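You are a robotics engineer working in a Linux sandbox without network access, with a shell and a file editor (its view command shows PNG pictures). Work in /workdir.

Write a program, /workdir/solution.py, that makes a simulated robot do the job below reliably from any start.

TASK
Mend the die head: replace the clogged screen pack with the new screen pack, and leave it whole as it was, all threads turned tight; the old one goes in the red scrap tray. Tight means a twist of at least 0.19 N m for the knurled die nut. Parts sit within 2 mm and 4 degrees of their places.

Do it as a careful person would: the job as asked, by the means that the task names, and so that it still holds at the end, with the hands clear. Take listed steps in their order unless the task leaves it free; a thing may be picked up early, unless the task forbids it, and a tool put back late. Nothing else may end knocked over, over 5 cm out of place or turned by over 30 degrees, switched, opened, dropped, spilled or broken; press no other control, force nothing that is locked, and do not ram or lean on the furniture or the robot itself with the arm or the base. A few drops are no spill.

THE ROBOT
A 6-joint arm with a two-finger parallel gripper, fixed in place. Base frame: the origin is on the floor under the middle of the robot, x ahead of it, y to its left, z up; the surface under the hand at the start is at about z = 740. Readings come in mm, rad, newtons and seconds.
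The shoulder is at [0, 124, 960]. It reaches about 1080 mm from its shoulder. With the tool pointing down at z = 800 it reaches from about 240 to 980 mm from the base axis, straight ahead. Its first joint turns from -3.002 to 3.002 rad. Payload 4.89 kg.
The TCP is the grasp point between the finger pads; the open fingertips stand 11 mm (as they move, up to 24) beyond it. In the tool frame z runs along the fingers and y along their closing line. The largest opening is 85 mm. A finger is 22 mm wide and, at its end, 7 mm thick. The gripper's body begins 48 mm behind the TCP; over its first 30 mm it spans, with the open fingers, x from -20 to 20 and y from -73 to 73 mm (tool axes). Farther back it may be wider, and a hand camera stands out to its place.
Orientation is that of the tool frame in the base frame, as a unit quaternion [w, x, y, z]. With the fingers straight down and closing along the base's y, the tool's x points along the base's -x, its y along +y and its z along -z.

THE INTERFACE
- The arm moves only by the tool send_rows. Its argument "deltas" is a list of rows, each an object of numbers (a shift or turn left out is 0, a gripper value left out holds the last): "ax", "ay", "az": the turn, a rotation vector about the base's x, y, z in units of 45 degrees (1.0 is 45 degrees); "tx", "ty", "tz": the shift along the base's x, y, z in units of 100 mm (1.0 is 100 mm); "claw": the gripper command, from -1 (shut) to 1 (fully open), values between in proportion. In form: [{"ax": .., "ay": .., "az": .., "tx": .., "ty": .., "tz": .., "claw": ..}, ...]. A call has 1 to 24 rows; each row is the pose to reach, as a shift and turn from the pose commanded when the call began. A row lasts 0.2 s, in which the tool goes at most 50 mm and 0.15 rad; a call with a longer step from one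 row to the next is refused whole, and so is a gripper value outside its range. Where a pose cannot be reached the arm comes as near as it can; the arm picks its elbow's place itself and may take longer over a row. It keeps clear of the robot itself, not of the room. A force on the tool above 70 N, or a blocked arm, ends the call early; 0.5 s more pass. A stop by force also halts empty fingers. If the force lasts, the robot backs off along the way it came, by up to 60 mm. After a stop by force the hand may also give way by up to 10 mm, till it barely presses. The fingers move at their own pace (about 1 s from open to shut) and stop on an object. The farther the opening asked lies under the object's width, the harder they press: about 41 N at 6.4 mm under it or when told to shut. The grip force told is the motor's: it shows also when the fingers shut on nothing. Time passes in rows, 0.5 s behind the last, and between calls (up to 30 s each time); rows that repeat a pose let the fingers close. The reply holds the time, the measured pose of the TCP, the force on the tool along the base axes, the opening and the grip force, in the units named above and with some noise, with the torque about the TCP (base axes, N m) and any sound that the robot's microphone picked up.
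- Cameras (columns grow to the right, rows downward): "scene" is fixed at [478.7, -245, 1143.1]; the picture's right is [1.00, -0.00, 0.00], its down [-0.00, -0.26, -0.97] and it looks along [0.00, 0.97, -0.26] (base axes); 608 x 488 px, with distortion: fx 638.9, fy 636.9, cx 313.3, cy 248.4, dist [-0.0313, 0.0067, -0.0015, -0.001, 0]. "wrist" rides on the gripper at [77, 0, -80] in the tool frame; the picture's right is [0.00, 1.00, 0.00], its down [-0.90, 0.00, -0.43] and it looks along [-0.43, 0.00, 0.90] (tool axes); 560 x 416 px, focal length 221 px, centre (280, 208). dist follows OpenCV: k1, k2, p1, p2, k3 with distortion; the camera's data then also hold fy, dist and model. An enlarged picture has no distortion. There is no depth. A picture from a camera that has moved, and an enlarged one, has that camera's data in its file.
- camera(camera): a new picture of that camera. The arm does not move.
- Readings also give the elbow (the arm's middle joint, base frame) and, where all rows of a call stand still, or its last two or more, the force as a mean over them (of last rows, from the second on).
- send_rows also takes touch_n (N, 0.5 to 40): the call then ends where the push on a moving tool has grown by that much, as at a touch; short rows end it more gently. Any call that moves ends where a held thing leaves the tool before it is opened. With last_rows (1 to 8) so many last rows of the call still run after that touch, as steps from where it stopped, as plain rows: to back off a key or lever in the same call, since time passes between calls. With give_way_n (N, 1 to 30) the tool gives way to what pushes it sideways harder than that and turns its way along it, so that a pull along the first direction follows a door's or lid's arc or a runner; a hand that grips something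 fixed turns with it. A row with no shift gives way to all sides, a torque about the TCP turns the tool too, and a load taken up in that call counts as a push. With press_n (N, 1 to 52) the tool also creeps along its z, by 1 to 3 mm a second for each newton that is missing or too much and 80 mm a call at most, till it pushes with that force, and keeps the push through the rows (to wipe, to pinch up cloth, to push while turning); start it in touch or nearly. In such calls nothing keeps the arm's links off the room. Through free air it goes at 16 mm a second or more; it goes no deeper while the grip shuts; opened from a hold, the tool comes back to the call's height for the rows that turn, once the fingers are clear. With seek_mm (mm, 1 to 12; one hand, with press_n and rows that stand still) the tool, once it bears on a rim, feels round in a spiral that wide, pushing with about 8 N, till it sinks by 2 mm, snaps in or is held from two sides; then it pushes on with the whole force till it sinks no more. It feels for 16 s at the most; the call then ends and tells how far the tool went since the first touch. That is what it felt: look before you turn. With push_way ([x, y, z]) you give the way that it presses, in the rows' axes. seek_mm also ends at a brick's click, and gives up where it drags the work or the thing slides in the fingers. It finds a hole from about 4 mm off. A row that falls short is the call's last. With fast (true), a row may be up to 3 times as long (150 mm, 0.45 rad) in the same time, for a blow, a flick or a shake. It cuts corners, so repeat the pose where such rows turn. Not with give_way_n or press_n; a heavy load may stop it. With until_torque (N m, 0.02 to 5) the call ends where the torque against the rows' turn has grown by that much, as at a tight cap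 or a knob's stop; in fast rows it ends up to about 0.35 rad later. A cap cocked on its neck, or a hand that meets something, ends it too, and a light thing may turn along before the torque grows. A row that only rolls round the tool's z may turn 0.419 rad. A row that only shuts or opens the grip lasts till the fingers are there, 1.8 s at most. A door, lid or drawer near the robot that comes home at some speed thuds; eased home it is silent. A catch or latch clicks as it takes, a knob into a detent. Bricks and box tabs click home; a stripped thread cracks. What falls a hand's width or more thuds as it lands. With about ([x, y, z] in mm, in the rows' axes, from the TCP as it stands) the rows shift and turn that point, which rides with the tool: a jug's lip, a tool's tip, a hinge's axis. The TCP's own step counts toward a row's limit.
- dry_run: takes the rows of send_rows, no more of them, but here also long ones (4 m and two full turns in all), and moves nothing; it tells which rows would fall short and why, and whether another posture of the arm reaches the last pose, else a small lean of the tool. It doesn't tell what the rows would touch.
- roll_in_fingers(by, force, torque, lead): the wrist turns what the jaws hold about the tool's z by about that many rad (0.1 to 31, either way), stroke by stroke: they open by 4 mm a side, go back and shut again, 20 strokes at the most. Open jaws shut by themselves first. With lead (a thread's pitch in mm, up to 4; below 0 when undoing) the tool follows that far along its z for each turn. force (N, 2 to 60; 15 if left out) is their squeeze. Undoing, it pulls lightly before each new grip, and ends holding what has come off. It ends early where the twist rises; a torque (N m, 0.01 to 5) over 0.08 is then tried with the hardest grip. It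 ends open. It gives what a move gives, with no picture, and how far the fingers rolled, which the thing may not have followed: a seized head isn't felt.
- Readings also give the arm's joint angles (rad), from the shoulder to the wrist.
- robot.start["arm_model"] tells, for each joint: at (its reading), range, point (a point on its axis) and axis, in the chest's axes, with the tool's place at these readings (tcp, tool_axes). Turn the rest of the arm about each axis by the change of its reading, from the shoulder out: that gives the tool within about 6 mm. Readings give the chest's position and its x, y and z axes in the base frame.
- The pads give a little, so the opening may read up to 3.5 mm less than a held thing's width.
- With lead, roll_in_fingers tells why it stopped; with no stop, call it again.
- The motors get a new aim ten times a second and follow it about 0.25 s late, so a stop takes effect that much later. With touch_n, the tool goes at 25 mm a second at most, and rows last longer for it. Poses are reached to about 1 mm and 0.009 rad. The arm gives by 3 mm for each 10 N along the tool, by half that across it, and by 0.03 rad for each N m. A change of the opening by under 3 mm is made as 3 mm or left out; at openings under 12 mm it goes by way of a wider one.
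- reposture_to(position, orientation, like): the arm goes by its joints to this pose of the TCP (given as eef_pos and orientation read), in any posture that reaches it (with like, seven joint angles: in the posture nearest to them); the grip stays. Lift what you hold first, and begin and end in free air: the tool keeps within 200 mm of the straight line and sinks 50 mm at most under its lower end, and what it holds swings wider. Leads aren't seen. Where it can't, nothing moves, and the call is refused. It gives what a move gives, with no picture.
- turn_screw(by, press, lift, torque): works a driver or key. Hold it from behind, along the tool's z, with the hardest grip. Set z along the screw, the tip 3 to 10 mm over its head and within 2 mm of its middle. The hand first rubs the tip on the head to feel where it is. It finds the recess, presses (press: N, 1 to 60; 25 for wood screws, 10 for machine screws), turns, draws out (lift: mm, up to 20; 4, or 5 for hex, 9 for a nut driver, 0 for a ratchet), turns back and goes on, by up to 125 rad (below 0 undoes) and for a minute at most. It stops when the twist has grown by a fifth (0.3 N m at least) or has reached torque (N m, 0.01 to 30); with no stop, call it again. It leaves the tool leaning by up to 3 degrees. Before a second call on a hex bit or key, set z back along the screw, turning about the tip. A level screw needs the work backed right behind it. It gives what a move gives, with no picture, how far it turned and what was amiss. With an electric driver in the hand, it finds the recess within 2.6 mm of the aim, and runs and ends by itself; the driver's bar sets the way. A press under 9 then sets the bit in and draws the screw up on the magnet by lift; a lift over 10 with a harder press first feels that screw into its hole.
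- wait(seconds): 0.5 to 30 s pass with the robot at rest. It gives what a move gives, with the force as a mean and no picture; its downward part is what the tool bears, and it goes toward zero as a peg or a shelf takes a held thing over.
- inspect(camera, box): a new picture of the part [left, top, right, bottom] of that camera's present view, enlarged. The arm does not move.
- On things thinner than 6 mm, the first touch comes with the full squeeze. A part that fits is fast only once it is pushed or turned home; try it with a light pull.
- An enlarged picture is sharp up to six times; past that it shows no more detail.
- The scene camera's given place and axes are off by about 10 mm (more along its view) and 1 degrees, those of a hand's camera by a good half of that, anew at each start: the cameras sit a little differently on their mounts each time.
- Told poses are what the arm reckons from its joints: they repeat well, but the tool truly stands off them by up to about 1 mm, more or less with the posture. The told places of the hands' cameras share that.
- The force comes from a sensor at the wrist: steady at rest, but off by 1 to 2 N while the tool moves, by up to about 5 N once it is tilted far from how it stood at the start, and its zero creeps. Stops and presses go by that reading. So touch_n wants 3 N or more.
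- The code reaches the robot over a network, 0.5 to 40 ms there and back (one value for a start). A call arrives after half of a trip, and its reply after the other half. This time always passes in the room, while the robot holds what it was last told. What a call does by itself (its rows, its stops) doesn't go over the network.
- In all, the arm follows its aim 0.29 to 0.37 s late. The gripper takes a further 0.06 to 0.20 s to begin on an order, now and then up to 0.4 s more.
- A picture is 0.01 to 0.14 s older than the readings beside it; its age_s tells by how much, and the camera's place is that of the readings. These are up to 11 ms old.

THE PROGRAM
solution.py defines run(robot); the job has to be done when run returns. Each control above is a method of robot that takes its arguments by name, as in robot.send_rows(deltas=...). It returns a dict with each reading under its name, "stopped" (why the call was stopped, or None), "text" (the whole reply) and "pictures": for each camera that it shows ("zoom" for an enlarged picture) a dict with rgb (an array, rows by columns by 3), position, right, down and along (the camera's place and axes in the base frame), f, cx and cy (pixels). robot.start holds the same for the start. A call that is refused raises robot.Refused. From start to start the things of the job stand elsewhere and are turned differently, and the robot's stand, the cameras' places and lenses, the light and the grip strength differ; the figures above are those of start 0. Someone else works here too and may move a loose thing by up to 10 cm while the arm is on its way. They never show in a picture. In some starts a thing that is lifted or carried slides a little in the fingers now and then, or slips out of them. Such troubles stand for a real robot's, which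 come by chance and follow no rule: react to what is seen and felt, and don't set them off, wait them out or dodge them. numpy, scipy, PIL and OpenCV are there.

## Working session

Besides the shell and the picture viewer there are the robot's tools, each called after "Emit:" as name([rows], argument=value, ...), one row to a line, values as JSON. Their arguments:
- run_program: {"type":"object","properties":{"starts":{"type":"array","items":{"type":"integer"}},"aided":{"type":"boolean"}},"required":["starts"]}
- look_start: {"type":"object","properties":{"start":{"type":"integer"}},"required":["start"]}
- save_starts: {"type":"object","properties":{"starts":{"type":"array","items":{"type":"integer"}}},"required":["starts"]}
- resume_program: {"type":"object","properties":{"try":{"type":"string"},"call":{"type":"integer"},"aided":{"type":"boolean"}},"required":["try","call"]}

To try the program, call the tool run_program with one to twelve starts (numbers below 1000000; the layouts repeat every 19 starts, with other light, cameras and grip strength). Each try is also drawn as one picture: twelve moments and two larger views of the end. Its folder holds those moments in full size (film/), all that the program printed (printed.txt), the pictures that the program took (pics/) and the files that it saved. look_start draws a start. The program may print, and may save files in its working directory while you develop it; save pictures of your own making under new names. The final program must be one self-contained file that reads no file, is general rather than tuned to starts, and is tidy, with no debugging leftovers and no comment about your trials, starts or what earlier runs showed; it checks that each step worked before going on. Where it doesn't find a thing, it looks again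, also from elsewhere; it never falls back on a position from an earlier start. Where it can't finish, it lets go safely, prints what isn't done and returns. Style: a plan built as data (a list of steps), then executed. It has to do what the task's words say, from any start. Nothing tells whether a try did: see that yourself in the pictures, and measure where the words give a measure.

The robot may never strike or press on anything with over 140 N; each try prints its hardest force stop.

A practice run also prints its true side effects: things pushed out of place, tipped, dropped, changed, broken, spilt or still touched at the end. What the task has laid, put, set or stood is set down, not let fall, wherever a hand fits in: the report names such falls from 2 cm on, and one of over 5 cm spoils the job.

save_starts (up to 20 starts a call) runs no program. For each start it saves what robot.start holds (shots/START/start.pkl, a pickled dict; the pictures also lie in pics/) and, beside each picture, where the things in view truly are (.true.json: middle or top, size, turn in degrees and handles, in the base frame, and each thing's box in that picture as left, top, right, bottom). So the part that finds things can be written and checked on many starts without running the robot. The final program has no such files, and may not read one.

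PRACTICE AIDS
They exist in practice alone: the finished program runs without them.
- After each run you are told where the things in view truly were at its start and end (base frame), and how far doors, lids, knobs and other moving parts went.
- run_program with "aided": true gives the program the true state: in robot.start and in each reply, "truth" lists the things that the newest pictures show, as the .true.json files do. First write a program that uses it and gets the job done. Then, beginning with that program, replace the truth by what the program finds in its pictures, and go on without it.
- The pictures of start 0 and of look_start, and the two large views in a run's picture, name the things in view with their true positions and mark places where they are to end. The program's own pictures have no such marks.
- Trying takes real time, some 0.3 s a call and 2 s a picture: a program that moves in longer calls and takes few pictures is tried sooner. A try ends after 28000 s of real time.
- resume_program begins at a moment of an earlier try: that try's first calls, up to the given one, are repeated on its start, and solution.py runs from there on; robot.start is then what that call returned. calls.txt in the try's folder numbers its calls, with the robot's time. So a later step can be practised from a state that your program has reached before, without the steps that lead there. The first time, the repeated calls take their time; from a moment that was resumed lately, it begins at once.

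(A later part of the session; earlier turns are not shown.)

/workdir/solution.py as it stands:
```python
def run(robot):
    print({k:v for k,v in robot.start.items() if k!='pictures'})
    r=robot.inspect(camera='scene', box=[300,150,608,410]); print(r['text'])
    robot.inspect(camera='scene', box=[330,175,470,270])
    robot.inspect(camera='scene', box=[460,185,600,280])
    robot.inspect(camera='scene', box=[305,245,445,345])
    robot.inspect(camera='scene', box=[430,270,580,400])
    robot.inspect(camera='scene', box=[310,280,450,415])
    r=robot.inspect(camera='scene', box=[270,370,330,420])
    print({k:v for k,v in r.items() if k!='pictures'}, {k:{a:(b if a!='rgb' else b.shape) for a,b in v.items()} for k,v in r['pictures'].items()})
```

View /workdir/m.png

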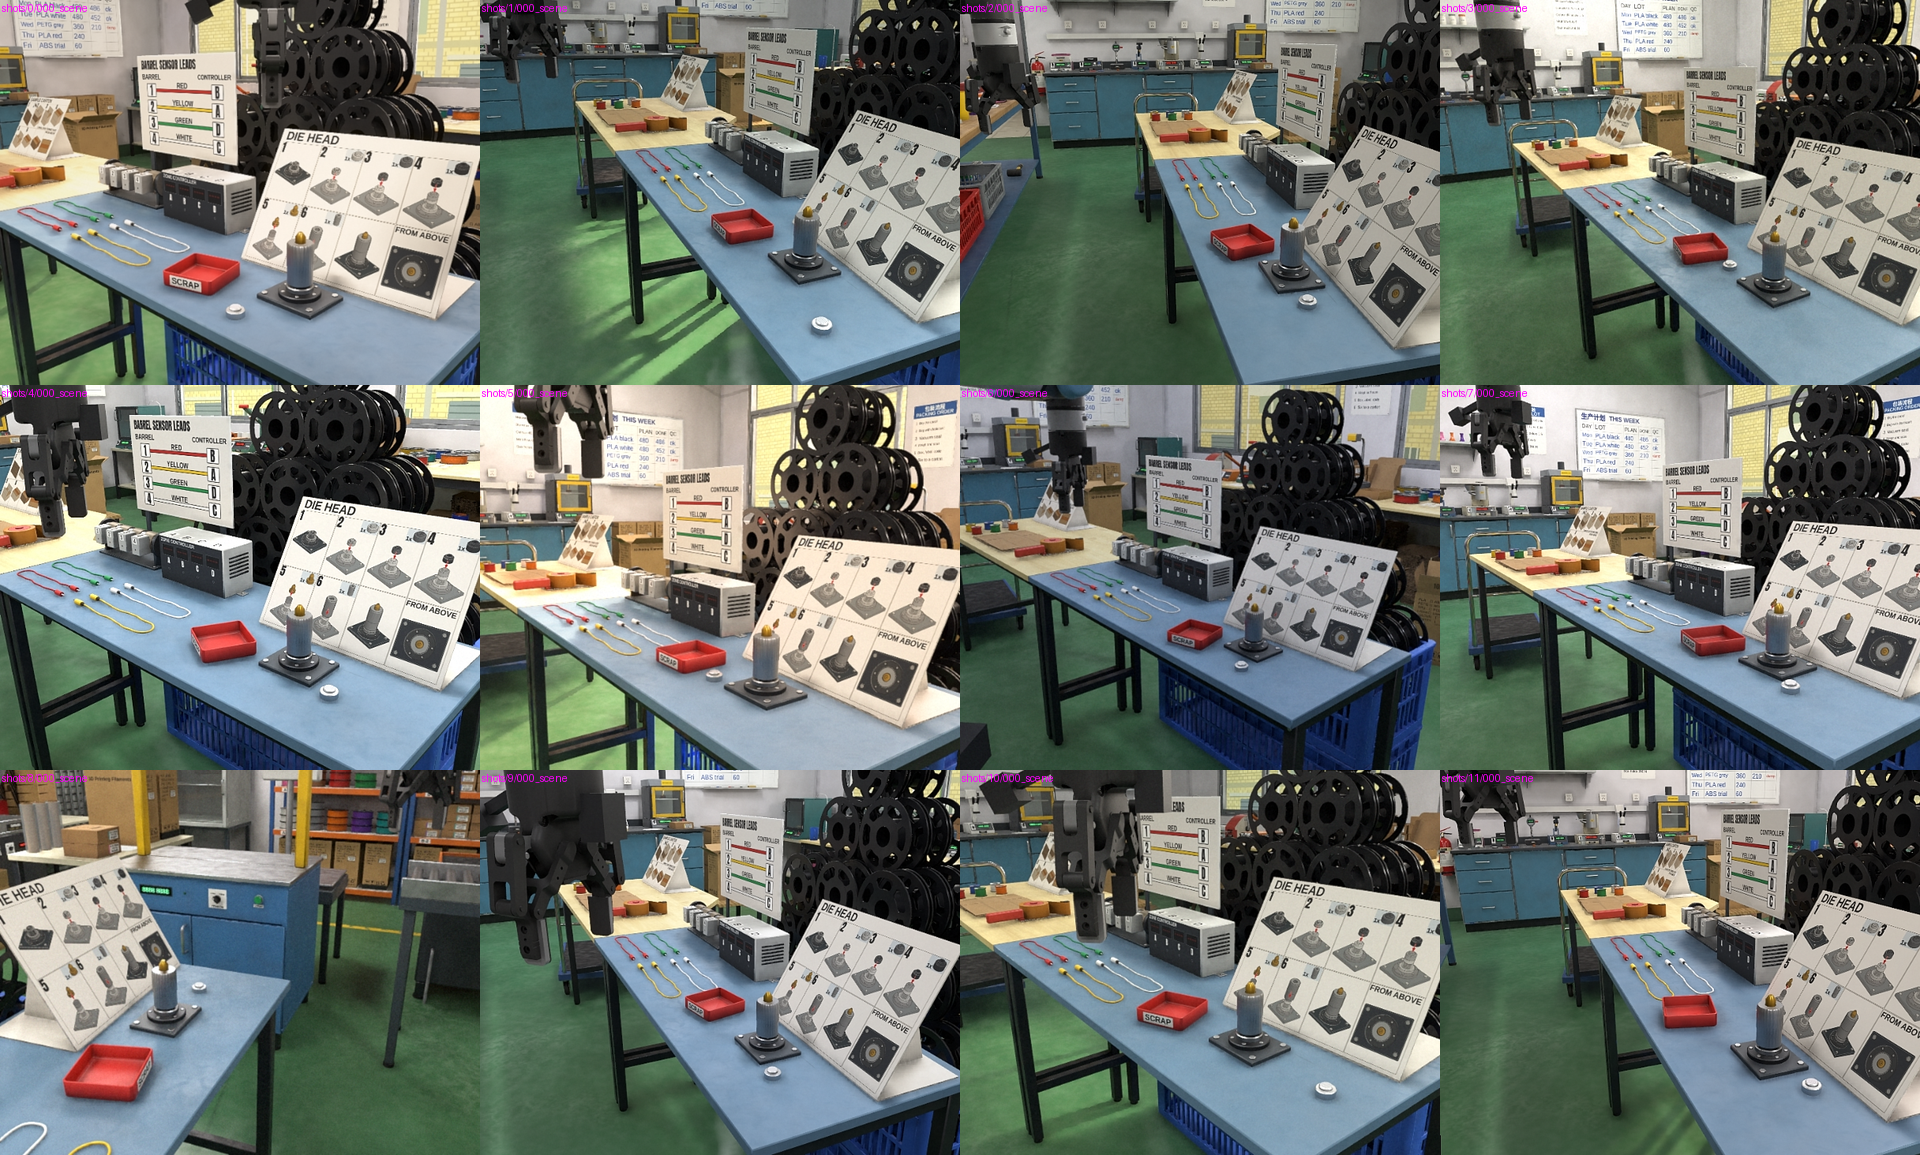

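View /workdir/m3.png

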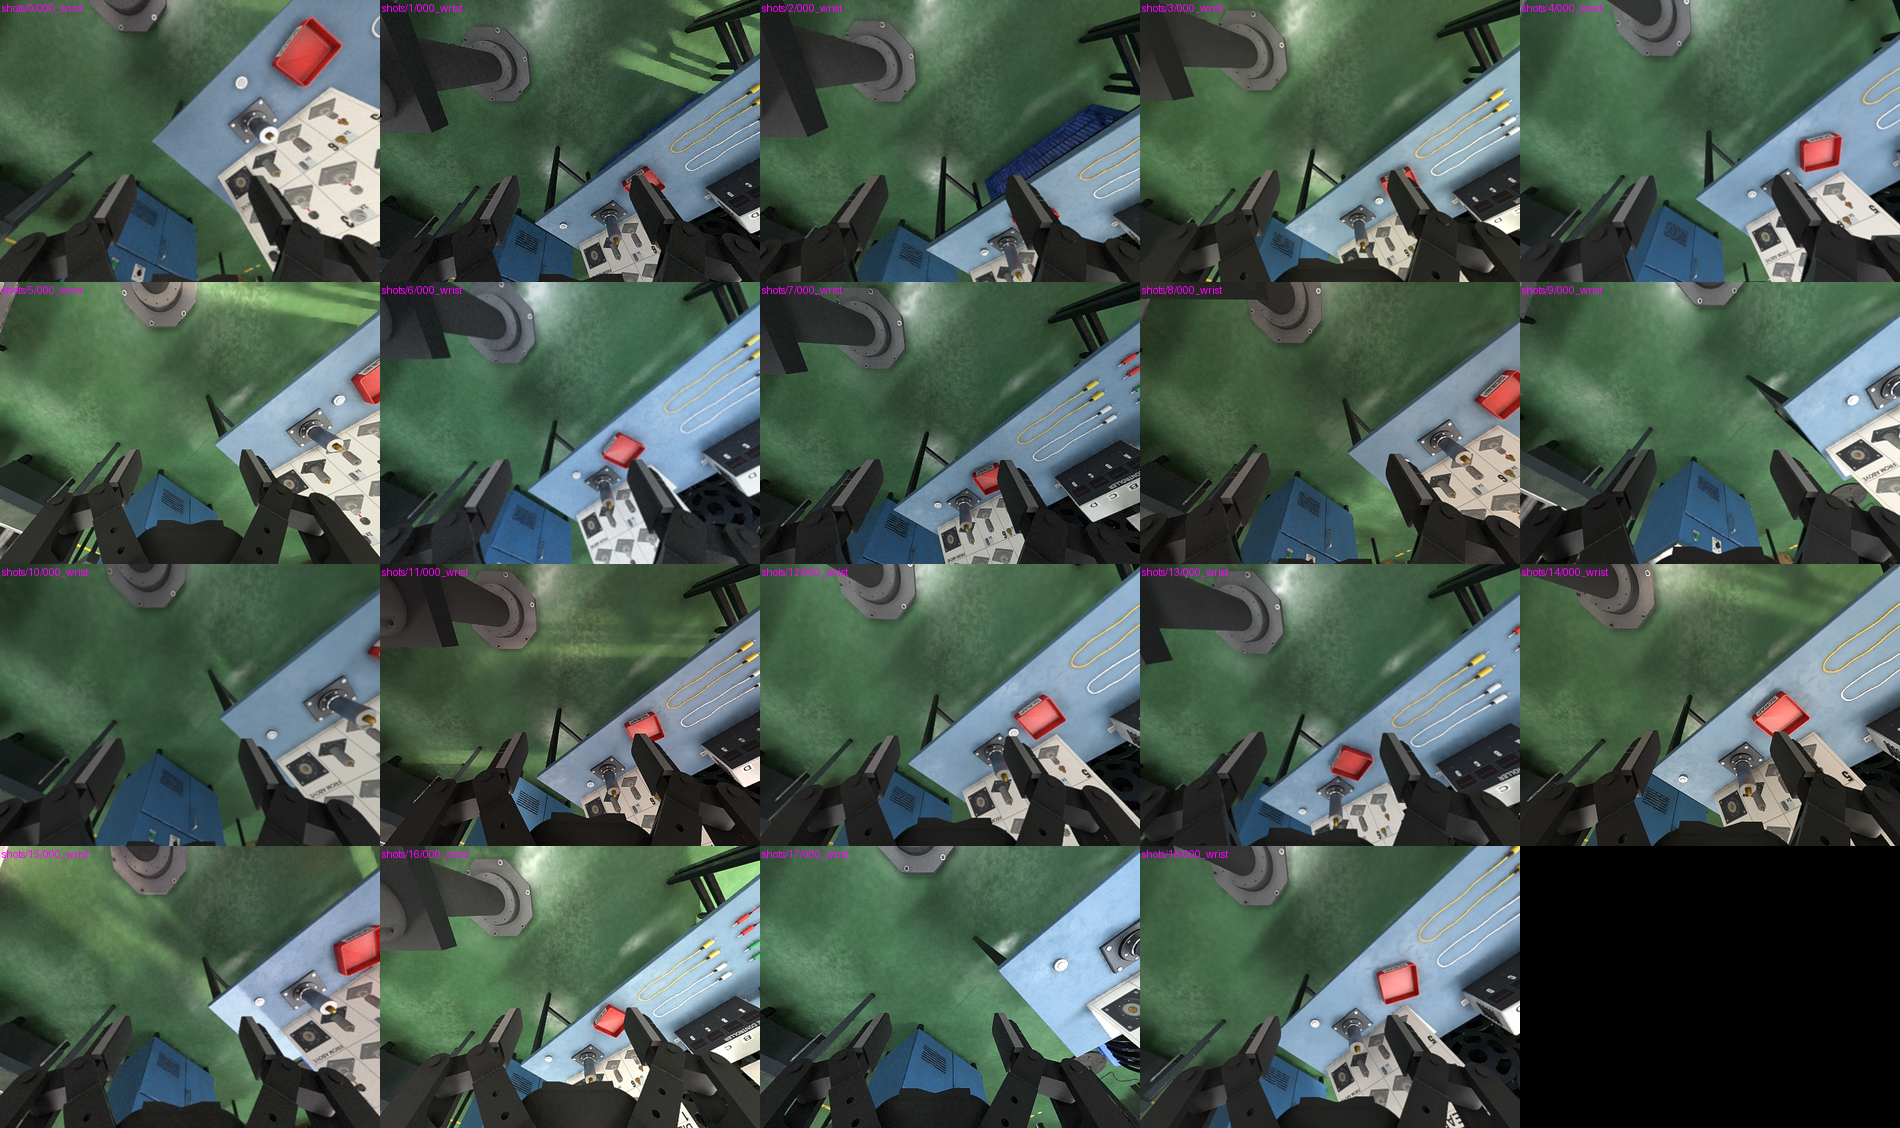

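```bash
cd /workdir; python3 - <<'E'
import pickle,json,numpy as np
from scipy.spatial.transform import Rotation as Rot
np.set_printoptions(precision=3,suppress=True,linewidth=200)
for i in range(19):
    s=pickle.load(open(f'shots/{i}/start.pkl','rb'))
    T={}
    for c in ('scene','wrist'):
        for t in json.load(open(f'shots/{i}/pics/000_{c}.true.json'))['things']:
            T[t['name']]=t
    q=s['orientation'];R=Rot.from_quat([*q[1:],q[0]]).as_matrix()
    w=s['pictures']['wrist']
    print(i,R.T@(w['position']-s['eef_pos']),R.T@w['along'],R.T@w['right'],w['f'],w['rgb'].shape,[k for k in w],s['joint angles'])
    h=np.array(T['brass die']['centre'][:2])
    U=np.array([[1,1],[-1,1]])/2**.5
    print('    ',[(k,U@(np.array(v.get('centre',v.get('top',[0,0,0]))[:2])-h)) for k,v in T.items() if k not in('brass die','knurled die nut')],U@h, [v for k,v in T.items() if 'size' not in v])
    sc=s['pictures']['scene']; print('    ',sc['position'],sc['f'],sc['rgb'].shape,sc.get('model'),sc.get('dist'))
E
```

```text
0 [ 76.541   0.265 -79.753] [-0.429 -0.001  0.903] [0.001 1.    0.002] 220.7 (416, 560, 3) ['position', 'right', 'down', 'along', 'f', 'cx', 'cy', 'age_s', 'rgb'] [0.45, 0.202, 0.0, 1.443, 1.648, 1.569, 0.452]
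     [('new screen pack', array([-117.38 ,   41.012])), ('die scrap', array([-60.104, 188.798]))] [809.637 -16.263] []
     [ 478.7 -245.  1143.1] 638.9 (488, 608, 3) radial [-0.031  0.007 -0.002 -0.001  0.   ]
1 [ 77.401  -0.504 -79.499] [-0.431  0.002  0.902] [-0.001  1.    -0.002] 220.7 (416, 560, 3) ['position', 'right', 'down', 'along', 'f', 'cx', 'cy', 'age_s', 'rgb'] [1.253, -0.005, 0.0, 1.693, 1.688, 1.571, 1.251]
     [('new screen pack', array([ -83.439, -185.262])), ('die scrap', array([-43.841, 189.505]))] [859.842  83.439] []
     [ 693.8 -151.6 1186.5] 591.3 (488, 608, 3) radial [-0.031  0.007 -0.002 -0.001  0.   ]
2 [ 77.2  -0.6 -79.4] [-0.43  -0.001  0.903] [0.    1.    0.001] 220.7 (416, 560, 3) ['position', 'right', 'down', 'along', 'f', 'cx', 'cy', 'age_s', 'rgb'] [1.169, -0.133, 0.0, 1.984, 1.852, 1.571, 1.169]
     [('new screen pack', array([  -8.485, -104.652])), ('die scrap', array([-57.276, 150.614]))] [910.046  33.234] []
     [ 922.5 -106.5 1191.7] 578.4 (488, 608, 3) radial [-0.031  0.007 -0.002 -0.001  0.   ]
3 [ 76.6    -0.759 -79.499] [-0.429 -0.001  0.903] [-0.001  1.     0.001] 220.7 (416, 560, 3) ['position', 'right', 'down', 'along', 'f', 'cx', 'cy', 'age_s', 'rgb'] [1.101, 0.052, 0.0, 1.646, 1.695, 1.571, 1.101]
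     [('new screen pack', array([-19.799, 124.451]))] [910.046 -16.263] []
     [ 703.1 -183.  1172.8] 559.2 (488, 608, 3) radial [-0.031  0.007 -0.002 -0.001  0.   ]
4 [ 77.201   0.446 -79.7  ] [-0.431 -0.     0.902] [0.002 1.    0.001] 220.7 (416, 560, 3) ['position', 'right', 'down', 'along', 'f', 'cx', 'cy', 'age_s', 'rgb'] [0.515, -0.098, 0.0, 1.787, 1.689, 1.571, 0.515]
     [('new screen pack', array([-45.255, -98.995])), ('die scrap', array([-36.77 , 162.635]))] [909.339 -66.468] []
     [ 567.2 -221.3 1216.2] 638.9 (488, 608, 3) radial [-0.031  0.007 -0.002 -0.001  0.   ]
5 [ 76.243   0.589 -79.354] [-0.43   0.002  0.903] [ 0.001  1.    -0.001] 220.7 (416, 560, 3) ['position', 'right', 'down', 'along', 'f', 'cx', 'cy', 'age_s', 'rgb'] [0.141, -0.152, 0.0, 1.796, 1.646, 1.573, 0.143]
     [('new screen pack', array([-32.527, 111.723])), ('die scrap', array([-15.556, 222.032]))] [859.842 -16.971] []
     [ 676.1 -246.3 1081.8] 638.9 (488, 608, 3) radial [-0.031  0.007 -0.002 -0.001  0.   ]
6 [ 76.5  -0.1 -79.5] [-0.431  0.     0.902] [-0.001  1.    -0.   ] 220.7 (416, 560, 3) ['position', 'right', 'down', 'along', 'f', 'cx', 'cy', 'age_s', 'rgb'] [0.958, -0.045, 0.0, 1.67, 1.627, 1.571, 0.958]
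     [('new screen pack', array([-96.167, -55.154])), ('die scrap', array([-68.589, 146.371]))] [859.842 -16.971] []
     [ 582.5 -565.8 1269.5] 638.9 (488, 608, 3) radial [-0.031  0.007 -0.002 -0.001  0.   ]
7 [ 76.8    -0.741 -79.402] [-0.43   0.002  0.903] [ 0.001  1.    -0.002] 220.7 (416, 560, 3) ['position', 'right', 'down', 'along', 'f', 'cx', 'cy', 'age_s', 'rgb'] [1.084, 0.072, 0.0, 1.581, 1.655, 1.571, 1.084]
     [('new screen pack', array([-63.64 , -94.752])), ('die scrap', array([-28.284, 166.877]))] [909.339 -66.468] []
     [ 673.1 -258.8 1067.2] 584.4 (488, 608, 3) radial [-0.031  0.007 -0.002 -0.001  0.   ]
8 [ 77.5  -0.8 -79.7] [-0.429  0.001  0.903] [-0.     1.    -0.001] 220.7 (416, 560, 3) ['position', 'right', 'down', 'along', 'f', 'cx', 'cy', 'age_s', 'rgb'] [0.433, -0.265, 0.0, 1.857, 1.592, 1.571, 0.433]
     [('new screen pack', array([  -1.414, -142.836])), ('die scrap', array([-14.142, 207.889]))] [859.842  83.439] []
     [-294.   885.8 1206.3] 633.6 (488, 608, 3) radial [-0.031  0.007 -0.002 -0.001  0.   ]
9 [ 77.059  -0.541 -79.447] [-0.431 -0.     0.902] [0.001 1.    0.001] 220.7 (416, 560, 3) ['position', 'right', 'down', 'along', 'f', 'cx', 'cy', 'age_s', 'rgb'] [-0.265, -0.023, 0.0, 1.621, 1.599, 1.569, -0.265]
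     [('new screen pack', array([ -44.548, -105.359])), ('die scrap', array([-22.627, 224.86 ]))] [809.637 -16.263] []
     [ 835.8 -349.3 1256. ] 638.9 (488, 608, 3) radial [-0.031  0.007 -0.002 -0.001  0.   ]
10 [ 76.742  -0.446 -79.554] [-0.429 -0.001  0.903] [-0.003  1.    -0.   ] 220.7 (416, 560, 3) ['position', 'right', 'down', 'along', 'f', 'cx', 'cy', 'age_s', 'rgb'] [0.276, -0.113, 0.0, 1.845, 1.733, 1.571, 0.274]
     [('new screen pack', array([ -13.435, -188.798])), ('die scrap', array([-34.648, 195.869]))] [859.842  83.439] []
     [ 584.8 -164.3 1176.5] 638.9 (488, 608, 3) radial [-0.031  0.007 -0.002 -0.001  0.   ]
11 [ 77.661   0.745 -79.645] [-0.433  0.     0.902] [ 0.001  1.    -0.   ] 220.7 (416, 560, 3) ['position', 'right', 'down', 'along', 'f', 'cx', 'cy', 'age_s', 'rgb'] [0.995, -0.023, 0.0, 1.625, 1.602, 1.571, 0.995]
     [('new screen pack', array([  16.971, -113.137])), ('die scrap', array([-72.125, 224.86 ]))] [910.046 -16.263] []
     [ 854.5 -118.4 1173.6] 593.1 (488, 608, 3) radial [-0.031  0.007 -0.002 -0.001  0.   ]
12 [ 77.144  -0.691 -79.554] [-0.429 -0.002  0.903] [0.001 1.    0.002] 220.7 (416, 560, 3) ['position', 'right', 'down', 'along', 'f', 'cx', 'cy', 'age_s', 'rgb'] [0.665, 0.119, 0.0, 1.625, 1.744, 1.573, 0.661]
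     [('new screen pack', array([-20.506,  94.045])), ('die scrap', array([-14.849, 183.141]))] [909.339 -66.468] []
     [ 578.8 -510.9 1268. ] 638.9 (488, 608, 3) radial [-0.031  0.007 -0.002 -0.001  0.   ]
13 [ 76.399  -0.653 -79.5  ] [-0.431 -0.     0.902] [0.    1.    0.001] 220.7 (416, 560, 3) ['position', 'right', 'down', 'along', 'f', 'cx', 'cy', 'age_s', 'rgb'] [1.117, 0.117, 0.0, 1.669, 1.785, 1.571, 1.119]
     [('new screen pack', array([  -2.121, -193.04 ])), ('die scrap', array([-72.125, 145.664])), ('yellow sensor lead', array([-86.974, 449.013]))] [859.842 -66.468] [{'name': 'yellow sensor lead', 'centre': [276.0, 817.0, 743.0], 'corners': [[360.0, 754.0, 742.0], [204.0, 920.0, 746.0], [173.0, 889.0, 746.0], [344.0, 730.0, 742.0]], 'top_z': 747.0, 'box': [371, 151, 494, 241]}]
     [ 691.3 -235.2 1208.2] 573.9 (488, 608, 3) radial [-0.031  0.007 -0.002 -0.001  0.   ]
14 [ 76.501  -0.647 -79.3  ] [-0.431  0.001  0.902] [ 0.  1. -0.] 220.7 (416, 560, 3) ['position', 'right', 'down', 'along', 'f', 'cx', 'cy', 'age_s', 'rgb'] [0.932, 0.295, 0.0, 1.513, 1.808, 1.571, 0.932]
     [('new screen pack', array([ -75.66, -202.94])), ('die scrap', array([-58.69 , 183.141])), ('red scrap tray', array([-58.69 , 183.141]))] [910.046  33.234] []
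     [ 835.  -435.5 1173.2] 638.9 (488, 608, 3) radial [-0.031  0.007 -0.002 -0.001  0.   ]
15 [ 77.601   0.386 -79.401] [-0.43  -0.001  0.903] [-0.001  1.     0.001] 220.7 (416, 560, 3) ['position', 'right', 'down', 'along', 'f', 'cx', 'cy', 'age_s', 'rgb'] [0.278, -0.152, 0.0, 1.789, 1.637, 1.573, 0.279]
     [('new screen pack', array([ -70.711, -128.693])), ('die scrap', array([-15.556, 175.362]))] [859.842  33.941] []
     [ 867.2  -97.7 1120.1] 638.9 (488, 608, 3) radial [-0.031  0.007 -0.002 -0.001  0.   ]
16 [ 77.4  -0.2 -79.5] [-0.432  0.     0.902] [ 0.  1. -0.] 220.7 (416, 560, 3) ['position', 'right', 'down', 'along', 'f', 'cx', 'cy', 'age_s', 'rgb'] [1.112, -0.054, 0.0, 1.672, 1.62, 1.571, 1.112]
     [('new screen pack', array([-118.794, -131.522])), ('die scrap', array([-87.681, 206.475]))] [859.842 -66.468] []
     [ 699.5 -249.3 1201.3] 594.6 (488, 608, 3) radial [-0.031  0.007 -0.002 -0.001  0.   ]
17 [ 76.259   0.6   -79.448] [-0.431 -0.001  0.903] [-0.001  1.     0.001] 220.7 (416, 560, 3) ['position', 'right', 'down', 'along', 'f', 'cx', 'cy', 'age_s', 'rgb'] [0.094, 0.024, 0.0, 1.841, 1.866, 1.569, 0.096]
     [('new screen pack', array([ -78.489, -150.614]))] [810.344  83.439] []
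     [ 593.  -264.1 1127. ] 638.9 (488, 608, 3) radial [-0.031  0.007 -0.002 -0.001  0.   ]
18 [ 76.901   0.706 -79.699] [-0.431  0.     0.902] [0.001 1.    0.   ] 220.7 (416, 560, 3) ['position', 'right', 'down', 'along', 'f', 'cx', 'cy', 'age_s', 'rgb'] [0.752, 0.162, 0.0, 1.522, 1.686, 1.569, 0.754]
     [('new screen pack', array([-104.652,  -84.853])), ('die scrap', array([-26.163, 211.425])), ('red scrap tray', array([-26.163, 211.425]))] [859.842 -66.468] []
     [ 794.8 -192.1 1167.4] 638.9 (488, 608, 3) radial [-0.031  0.007 -0.002 -0.001  0.   ]
```

View /workdir/m2.png

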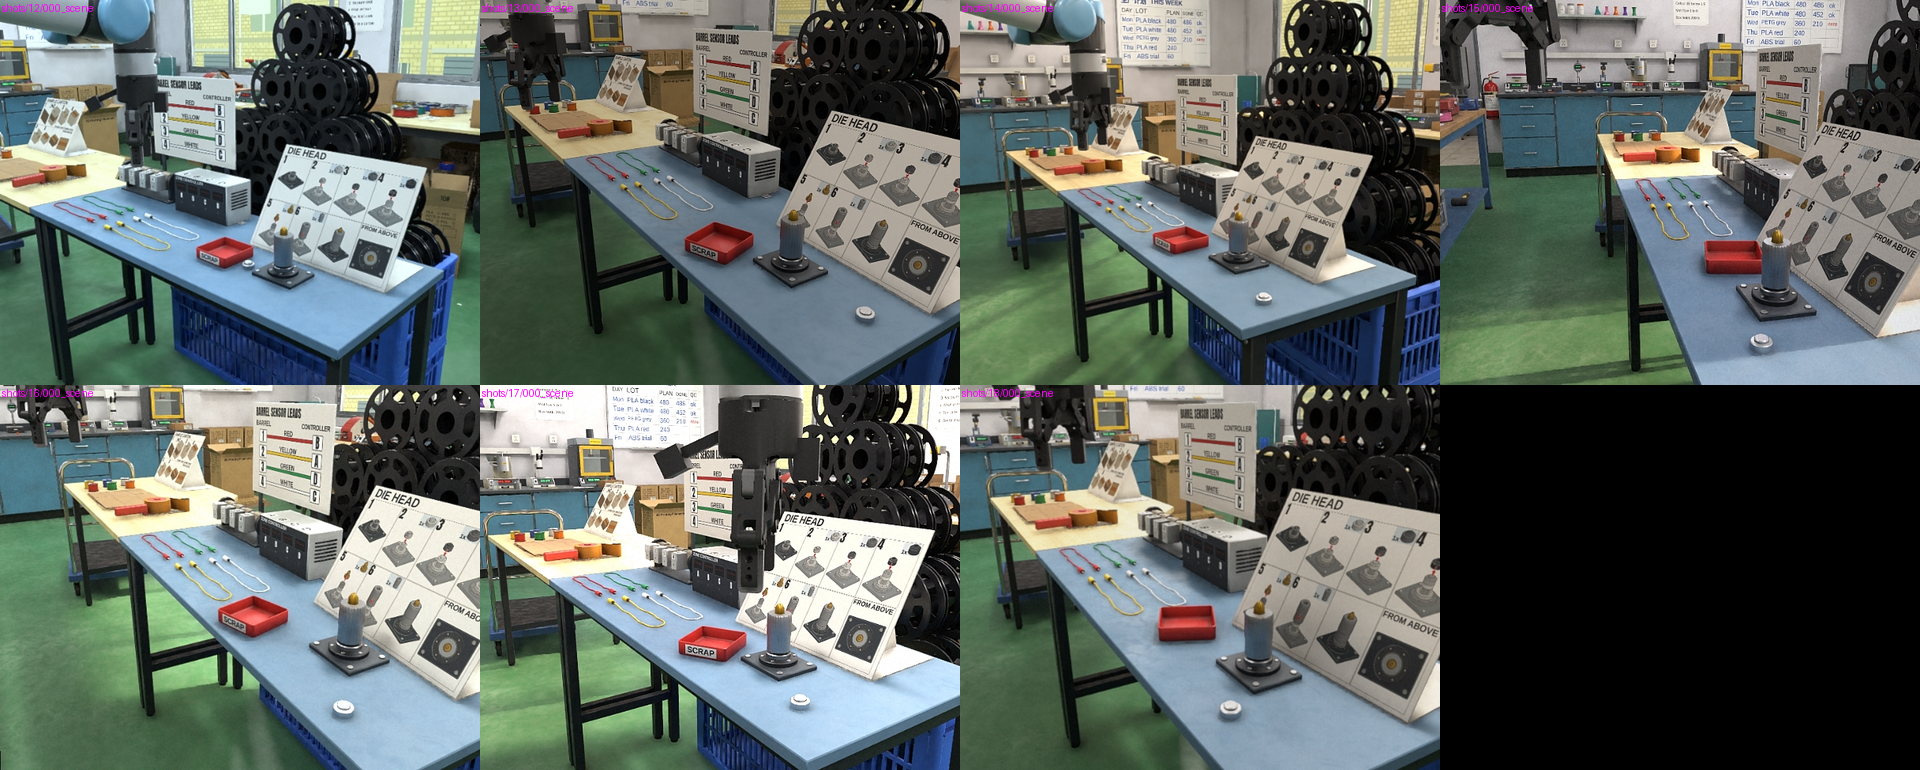

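```bash
cd /workdir; cat > lib0.py <<'E'
import numpy as np, time, pickle
from scipy.spatial.transform import Rotation as Rot
np.set_printoptions(precision=2,suppress=True,linewidth=200)
def down(yaw):
    return Rot.from_euler('z',yaw,degrees=True)*Rot.from_matrix(np.diag([-1.,1,-1]))
class Arm:
    def __init__(s,robot):
        s.r=robot; s.last=robot.start; s.log=[]
    def take(s,r,tag=''):
        if 'eef_pos' in r: s.last=r
        if tag: print(tag,'|',r['text'].replace('\n','; ').split('; joint angles')[0], '| stopped:',r['stopped'], '|', [k for k in r.get('pictures',{})])
        return r
    @property
    def p(s): return np.array(s.last['eef_pos'],float)
    @property
    def R(s):
        q=s.last['orientation']; return Rot.from_quat([*q[1:],q[0]])
    def rows(s,d,rv,step=35.,hold=0,claw=None,rstep=0.13):
        n=int(max(1,np.ceil(np.linalg.norm(d)/step),np.ceil(np.linalg.norm(rv)/rstep)))
        out=[]
        for k in list(range(1,n+1))+[n]*hold:
            t=d*k/n/100;a=rv*k/n/(np.pi/4)
            row=dict(tx=t[0],ty=t[1],tz=t[2],ax=a[0],ay=a[1],az=a[2])
            if claw is not None: row['claw']=claw
            out.append({k:float(v) for k,v in row.items()})
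        return out
    def go(s,p,R=None,step=35.,hold=1,claw=None,tag='',**kw):
        d=np.array(p,float)-s.p
        rv=np.zeros(3) if R is None else (R*s.R.inv()).as_rotvec()
        return s.take(s.r.send_rows(deltas=s.rows(d,rv,step,hold,claw),**kw),tag)
    def by(s,d,rv=(0,0,0),step=35.,hold=1,claw=None,tag='',**kw):
        return s.take(s.r.send_rows(deltas=s.rows(np.array(d,float),np.array(rv,float),step,hold,claw),**kw),tag)
    def grip(s,w,tag='',**kw):
        return s.take(s.r.send_rows(deltas=[dict(claw=float(np.clip(w/42.5-1,-1,1)))]*2,**kw),tag)
def truth(r,name):
    for t in r.get('truth',[]):
        if t['name']==name: return t
def project(pic,P):
    d=np.array(P,float)-pic['position']
    z=d@pic['along']
    return np.array([pic['cx']+pic['f']*(d@pic['right'])/z,pic['cy']+pic['f']*(d@pic['down'])/z])
def zoom(robot,cam,pic,P,half):
    u,v=project(pic,P)
    return robot.inspect(camera=cam,box=[int(u-half*1.25),int(v-half),int(u+half*1.25),int(v+half)])
E
cat > exp.py <<'E'
def run(robot):
    a=Arm(robot)
    sc=robot.start['pictures']['scene']
    h=np.array(truth(robot.start,'brass die')['centre'][:2])
    r=a.go([*h,1000],down(45),tag='above'); print(r['text']); print(r.keys())
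    r=a.go([*h,920],down(45),tag='above')
    r=a.go([*h,920],down(45),tag='again')
    r=robot.camera(camera='wrist'); print(r['text'])
    zoom(robot,'wrist',r['pictures']['wrist'],[*h,830],60)
    a.go([*h,835],down(45),step=20,tag='down')
    a.grip(40,tag='grip')
    zoom(robot,'scene',sc,[*h,830],80)
    r=a.take(robot.roll_in_fingers(by=-3.0,force=40,lead=2.0),'roll');print(r['text']);print(r.get('truth'))
    zoom(robot,'scene',sc,[*h,830],80)
    r=a.take(robot.roll_in_fingers(by=-20.0,force=30,lead=2.0),'roll');print(r['text']);print(r.get('truth'))
    r=zoom(robot,'scene',sc,[*h,830],80);print(r.get('truth'))
E
cat lib0.py exp.py > solution.py
```

```text
(no output)
```

Emit:
run_program(starts=[0], aided=true)

```text
start 0: the program ran to its end; ended at 113 s after 12 calls; force stops 0; side effects: none; picture: runs/003_start0/film.png
truly, at the start (base frame, mm): new screen pack middle [472.0, 507.0, 748.0], turned 119.0 degrees; brass die middle [584.0, 561.0, 848.0], turned -45.0 degrees; knurled die nut middle [584.0, 561.0, 811.0], turned -45.0 degrees; die scrap top [408.0, 652.0, 744.0], turned -30.0 degrees
truly, at the end (base frame, mm): new screen pack middle [472.0, 507.0, 748.0], turned 119.0 degrees; brass die middle [584.0, 561.0, 848.0], turned -45.0 degrees; knurled die nut middle [584.0, 561.0, 817.0], turned 38.0 degrees; die scrap top [408.0, 652.0, 744.0], turned -30.0 degrees; die head leaflet middle [702.0, 685.0, 873.0], turned -43.0 degrees; red scrap tray middle [408.0, 652.0, 755.0], turned -30.0 degrees
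w': -43.0, 'tilt': 0, 'foot_top_z': [740.0, 1005.0]}, {'name': 'red scrap tray', 'centre': [408.0, 652.0, 755.0], 'size': [110.0, 110.0, 30.0], 'yaw': -30.0, 'tilt': 0, 'foot_top_z': [740.0, 770.0]}]
roll | t: 112.5; eef_pos: [584.3, 561.9, 842.0]; orientation: [0.002, 0.998, 0.07, 0.0]; contact_force: [-0.7, 0.2, 0.6]; mean force: [-0.73, -0.37, 1.06]; moment: [-0.02, -0.11, 0.0]; width: 70.3; gripper_force: 0.1 | stopped: None | []
t: 112.5
eef_pos: [584.3, 561.9, 842.0]
orientation: [0.002, 0.998, 0.07, 0.0]
contact_force: [-0.7, 0.2, 0.6]
mean force: [-0.73, -0.37, 1.06]
moment: [-0.02, -0.11, 0.0]
width: 70.3
gripper_force: 0.1
joint angles: [0.646, 0.801, 0.0, 1.223, 2.023, 1.574, -2.635]
elbow: [299.0, 189.1, 1256.2]
chest position: [0.1, -0.0, 960.2]
chest axes: [[1.0, 0.0, 0.0], [0.0, 1.0, 0.0], [0.0, 0.0, 1.0]]
fingers rolled: -17.279
strokes: 7
[{'name': 'new screen pack', 'centre': [472.0, 507.0, 748.0], 'size': [32.0, 32.0, 17.0], 'yaw': 119.0, 'tilt': 0, 'foot_top_z': [740.0, 757.0]}, {'name': 'brass die', 'centre': [584.0, 561.0, 848.0], 'size': [32.0, 32.0, 36.0], 'yaw': -45.0, 'tilt': 0, 'foot_top_z': [830.0, 866.0]}, {'name': 'knurled die nut', 'centre': [584.0, 561.0, 817.0], 'size': [47.0, 47.0, 74.0], 'yaw': 38.0, 'tilt': 0, 'foot_top_z': [780.0, 854.0]}, {'name': 'die scrap', 'top': [408.0, 652.0, 744.0], 'size': [104.0, 104.0], 'yaw': -30.0}, {'name': 'die head leaflet', 'centre': [702.0, 685.0, 873.0], 'size': [420.0, 193.0, 265.0], 'yaw': -43.0, 'tilt': 0, 'foot_top_z': [740.0, 1005.0]}, {'name': 'red scrap tray', 'centre': [408.0, 652.0, 755.0], 'size': [110.0, 110.0, 30.0], 'yaw': -30.0, 'tilt': 0, 'foot_top_z': [740.0, 770.0]}]
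[{'name': 'new screen pack', 'centre': [472.0, 507.0, 748.0], 'size': [32.0, 32.0, 17.0], 'yaw': 119.0, 'tilt': 0, 'foot_top_z': [740.0, 757.0]}, {'name': 'brass die', 'centre': [584.0, 561.0, 848.0], 'size': [32.0, 32.0, 36.0], 'yaw': -45.0, 'tilt': 0, 'foot_top_z': [830.0, 866.0]}, {'name': 'knurled die nut', 'centre': [584.0, 561.0, 817.0], 'size': [47.0, 47.0, 74.0], 'yaw': 38.0, 'tilt': 0, 'foot_top_z': [780.0, 854.0]}, {'name': 'die scrap', 'top': [408.0, 652.0, 744.0], 'size': [104.0, 104.0], 'yaw': -30.0}, {'name': 'die head leaflet', 'centre': [702.0, 685.0, 873.0], 'size': [420.0, 193.0, 265.0], 'yaw': -43.0, 'tilt': 0, 'foot_top_z': [740.0, 1005.0]}, {'name': 'red scrap tray', 'centre': [408.0, 652.0, 755.0], 'size': [110.0, 110.0, 30.0], 'yaw': -30.0, 'tilt': 0, 'foot_top_z': [740.0, 770.0]}]
```

```bash
cd /workdir; grep -v "^\[{" runs/003_start0/printed.txt | cut -c1-330 | grep -v -E "^(chest|elbow|eef_pos|orientation|contact_force|moment|width|gripper_force|mean force|t:)"; cat runs/003_start0/calls.txt; ls runs/003_start0/pics
```

```text
above | t: 2.2; eef_pos: [583.9, 561.1, 1000.3]; orientation: [-0.001, -0.382, 0.924, 0.0]; contact_force: [-0.5, 0.1, -0.7]; moment: [-0.01, -0.08, -0.01]; width: 85.3; gripper_force: 0.0 | stopped: None | []
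joint angles: [0.644, 0.681, 0.0, 1.014, 1.693, 1.571, -0.14]
joints allow a turn about the tool's z of: [3.142, -2.793]
dict_keys(['stopped', 'text', 't', 'eef_pos', 'orientation', 'contact_force', 'moment', 'width', 'gripper_force', 'joint angles', 'elbow', "joints allow a turn about the tool's z of", 'chest position', 'chest axes', 'truth', 'pictures'])
above | t: 3.6; eef_pos: [584.2, 560.4, 919.8]; orientation: [-0.001, -0.382, 0.924, -0.001]; contact_force: [-0.3, -0.1, 0.0]; moment: [0.0, -0.04, 0.0]; width: 85.3; gripper_force: 0.1 | stopped: None | []
again | t: 4.7; eef_pos: [584.3, 561.4, 919.7]; orientation: [-0.001, -0.382, 0.924, -0.001]; contact_force: [-0.1, 0.4, -0.1]; moment: [-0.05, -0.02, 0.0]; width: 85.3; gripper_force: 0.0 | stopped: None | []
taken
down | t: 6.5; eef_pos: [583.5, 561.1, 835.5]; orientation: [0.004, -0.386, 0.923, 0.002]; contact_force: [0.0, 0.2, 0.4]; moment: [-0.03, 0.0, 0.0]; width: 85.3; gripper_force: 0.0 | stopped: None | []
grip | t: 8.9; eef_pos: [583.9, 560.7, 835.6]; orientation: [0.004, -0.385, 0.923, 0.001]; contact_force: [-0.5, 0.2, 0.3]; mean force: [0.13, -0.13, 0.4]; moment: [-0.07, -0.12, 0.01]; width: 46.8; gripper_force: 40.8 | stopped: None | []
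roll | t: 44.0; eef_pos: [584.7, 561.0, 836.9]; orientation: [-0.006, 0.754, -0.657, -0.001]; contact_force: [-0.6, 0.4, -0.3]; mean force: [-0.64, 0.39, -0.21]; moment: [-0.06, -0.1, -0.02]; width: 70.3; gripper_force: 0.0 | stopped: None | []
joint angles: [0.642, 0.799, 0.0, 1.244, 2.054, 1.566, -1.066]
fingers rolled: -3.002
strokes: 5
roll | t: 112.5; eef_pos: [584.3, 561.9, 842.0]; orientation: [0.002, 0.998, 0.07, 0.0]; contact_force: [-0.7, 0.2, 0.6]; mean force: [-0.73, -0.37, 1.06]; moment: [-0.02, -0.11, 0.0]; width: 70.3; gripper_force: 0.1 | stopped: None | []
joint angles: [0.646, 0.801, 0.0, 1.223, 2.023, 1.574, -2.635]
fingers rolled: -17.279
strokes: 7
1 2.2 s send_rows
2 3.6 s send_rows
3 4.7 s send_rows
4 4.7 s camera
5 4.7 s inspect
6 6.5 s send_rows
7 8.9 s send_rows
8 8.9 s inspect
9 44.0 s roll_in_fingers
10 44.0 s inspect
11 112.5 s roll_in_fingers
12 112.5 s inspect
000_scene.json
000_scene.png
000_wrist.json
000_wrist.png
004_wrist.json
004_wrist.png
005_zoom.json
005_zoom.png
009_zoom.json
009_zoom.png
012_zoom.json
012_zoom.png
015_zoom.json
015_zoom.png
```

View /workdir/runs/003_start0/film.png

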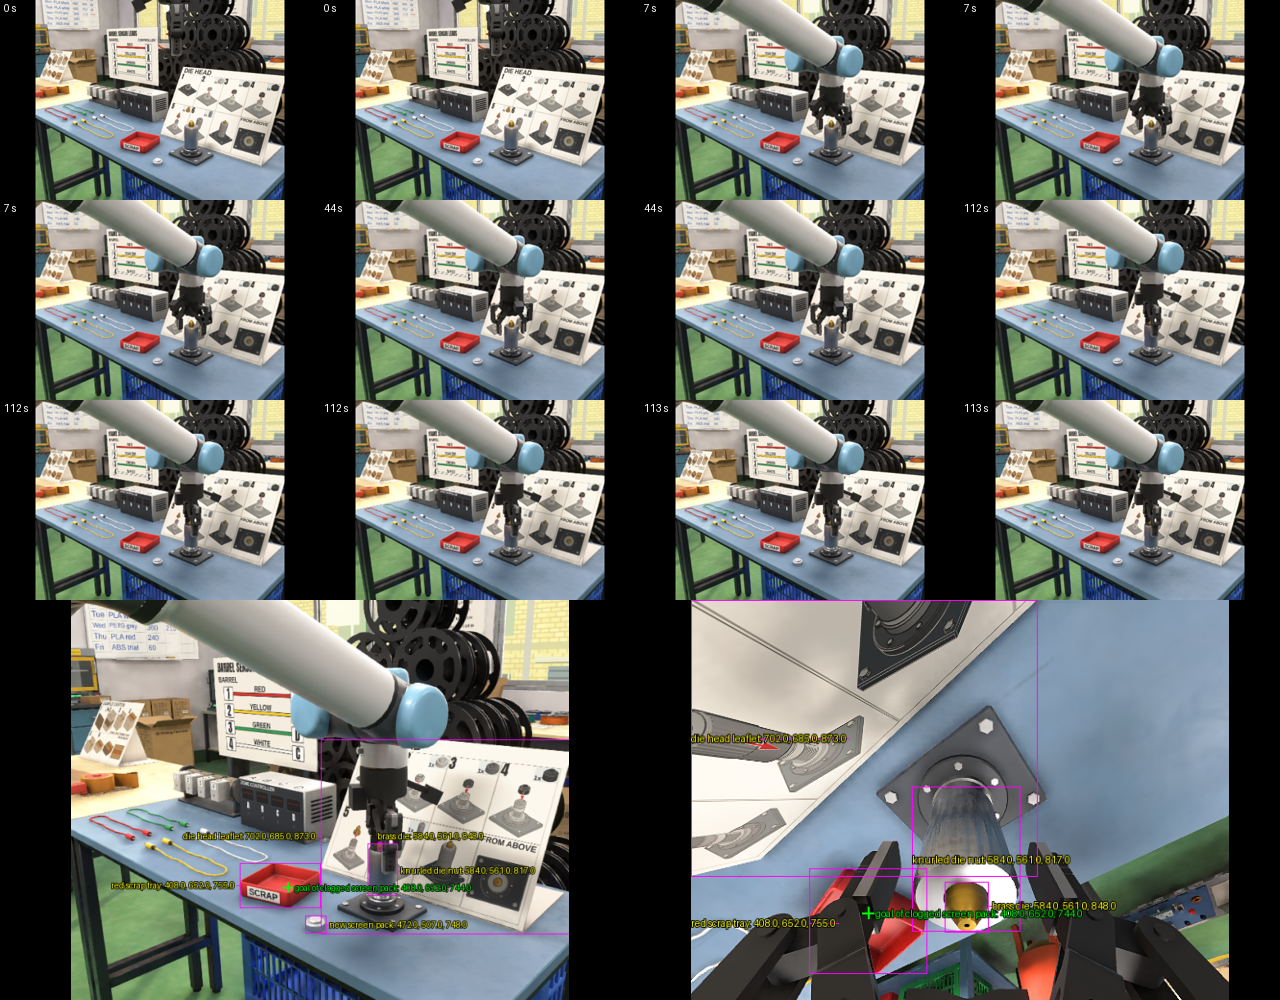

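```bash
cd /workdir; cat >> lib0.py <<'E'
def tr(r):
    print('   truth:',[(t['name'],t.get('centre'),t.get('size'),t.get('yaw'),t.get('tilt'),t.get('foot_top_z')) for t in r.get('truth',[]) if not any(w in t['name'] for w in('scrap','leaflet','lead'))])
E
cat > exp.py <<'E'
def run(robot):
    a=Arm(robot)
    sc=robot.camera(camera='scene')['pictures']['scene']
    h=np.array([584,561.])
    for i in range(3):
        r=a.take(robot.roll_in_fingers(by=-12.0,force=20,lead=2.0),'roll');print(r['text'].split('1.0]]')[1]);
        tr(zoom(robot,'scene',sc,[*h,830],80))
        if r['width']<52: break
    a.by([0,0,110],step=8,tag='lift')
    tr(zoom(robot,'scene',sc,[*h,860],100))
    tr(zoom(robot,'scene',sc,[*h,815],45))
    robot.camera(camera='wrist')
E
cat lib0.py exp.py > solution.py
```

```text
(no output)
```

Emit:
resume_program(try="003_start0", call=11, aided=true)

```text
start 0: the program ran to its end; ended at 275 s after 11 calls; force stops 0; side effects: none; picture: runs/004_start0/film.png
truly, at the start (base frame, mm): new screen pack middle [472.0, 507.0, 748.0], turned 119.0 degrees; brass die middle [584.0, 561.0, 848.0], turned -45.0 degrees; knurled die nut middle [584.0, 561.0, 811.0], turned -45.0 degrees; die scrap top [408.0, 652.0, 744.0], turned -30.0 degrees
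truly, at the end (base frame, mm): new screen pack middle [472.0, 507.0, 748.0], turned 119.0 degrees; brass die middle [584.0, 561.0, 848.0], turned -44.0 degrees; knurled die nut middle [584.0, 561.0, 819.0], turned -64.0 degrees; die scrap top [408.0, 652.0, 744.0], turned -30.0 degrees; die head leaflet middle [702.0, 685.0, 873.0], turned -43.0 degrees; red scrap tray middle [408.0, 652.0, 755.0], turned -30.0 degrees
roll | t: 165.4; eef_pos: [583.4, 561.9, 844.1]; orientation: [-0.006, 0.978, -0.21, 0.002]; contact_force: [-0.1, 0.4, 0.0]; mean force: [-0.27, 0.32, 0.11]; moment: [-0.06, -0.04, -0.01]; width: 70.3; gripper_force: 0.1 | stopped: None | []

fingers rolled: -12.008
strokes: 5
   truth: [('new screen pack', [472.0, 507.0, 748.0], [32.0, 32.0, 17.0], 119.0, 0, [740.0, 757.0]), ('brass die', [584.0, 561.0, 848.0], [32.0, 32.0, 36.0], -45.0, 0, [830.0, 866.0]), ('knurled die nut', [584.0, 561.0, 819.0], [47.0, 47.0, 74.0], 2.0, 0, [782.0, 856.0])]
roll | t: 217.7; eef_pos: [583.9, 561.8, 844.3]; orientation: [-0.005, 0.879, -0.477, -0.004]; contact_force: [-1.0, 0.7, 0.5]; mean force: [-1.12, 0.67, 0.46]; moment: [-0.1, -0.14, -0.01]; width: 70.3; gripper_force: 0.0 | stopped: None | []

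fingers rolled: -12.008
strokes: 5
   truth: [('new screen pack', [472.0, 507.0, 748.0], [32.0, 32.0, 17.0], 119.0, 0, [740.0, 757.0]), ('brass die', [584.0, 561.0, 848.0], [32.0, 32.0, 36.0], -44.0, 0, [830.0, 866.0]), ('knurled die nut', [584.0, 561.0, 819.0], [47.0, 47.0, 74.0], -31.0, 0, [782.0, 856.0])]
roll | t: 270.9; eef_pos: [585.1, 561.3, 844.2]; orientation: [-0.004, 0.71, -0.704, -0.011]; contact_force: [0.6, -0.7, 0.8]; mean force: [0.5, -0.82, 0.9]; moment: [0.07, 0.07, 0.01]; width: 70.3; gripper_force: 0.0 | stopped: None | []

fingers rolled: -12.008
strokes: 5
   truth: [('new screen pack', [472.0, 507.0, 748.0], [32.0, 32.0, 17.0], 119.0, 0, [740.0, 757.0]), ('brass die', [584.0, 561.0, 848.0], [32.0, 32.0, 36.0], -44.0, 0, [830.0, 866.0]), ('knurled die nut', [584.0, 561.0, 819.0], [47.0, 47.0, 74.0], -64.0, 0, [782.0, 856.0])]
lift | t: 274.5; eef_pos: [585.2, 561.4, 954.0]; orientation: [-0.004, 0.71, -0.704, -0.011]; contact_force: [-0.2, 0.5, -0.1]; moment: [-0.07, -0.04, -0.02]; width: 70.3; gripper_force: 0.1 | stopped: None | []
   truth: [('new screen pack', [472.0, 507.0, 748.0], [32.0, 32.0, 17.0], 119.0, 0, [740.0, 757.0]), ('brass die', [584.0, 561.0, 848.0], [32.0, 32.0, 36.0], -44.0, 0, [830.0, 866.0]), ('knurled die nut', [584.0, 561.0, 819.0], [47.0, 47.0, 74.0], -64.0, 0, [782.0, 856.0])]
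   truth: [('new screen pack', [472.0, 507.0, 748.0], [32.0, 32.0, 17.0], 119.0, 0, [740.0, 757.0]), ('brass die', [584.0, 561.0, 848.0], [32.0, 32.0, 36.0], -44.0, 0, [830.0, 866.0]), ('knurled die nut', [584.0, 561.0, 819.0], [47.0, 47.0, 74.0], -64.0, 0, [782.0, 856.0])]
```

```bash
cd /workdir; cat runs/004_start0/calls.txt | sed -n 10,16p; cat > exp.py <<'E'
def run(robot):
    a=Arm(robot)
    sc=robot.camera(camera='scene')['pictures']['scene']
    h=np.array([584,561.])
    a.go([*h,843],down(-45),tag='re')
    a.go([*h,843],down(45),tag='re')
    a.go([*h,843],down(45),tag='re')
    a.grip(40,tag='grip')
    for i in range(6):
        tr(a.by([0,0,2],step=1,hold=2,tag='up',touch_n=15))
    a.by([0,0,100],step=8,hold=2,tag='lift',touch_n=15)
    tr(zoom(robot,'scene',sc,[*h,860],100))
    tr(zoom(robot,'scene',sc,[*h,815],45))
    robot.camera(camera='wrist')
E
cat lib0.py exp.py > solution.py
```

```text
10 44.0 s inspect
11 112.5 s roll_in_fingers
12 112.5 s camera
13 165.4 s roll_in_fingers
14 165.4 s inspect
15 217.7 s roll_in_fingers
16 217.7 s inspect
```

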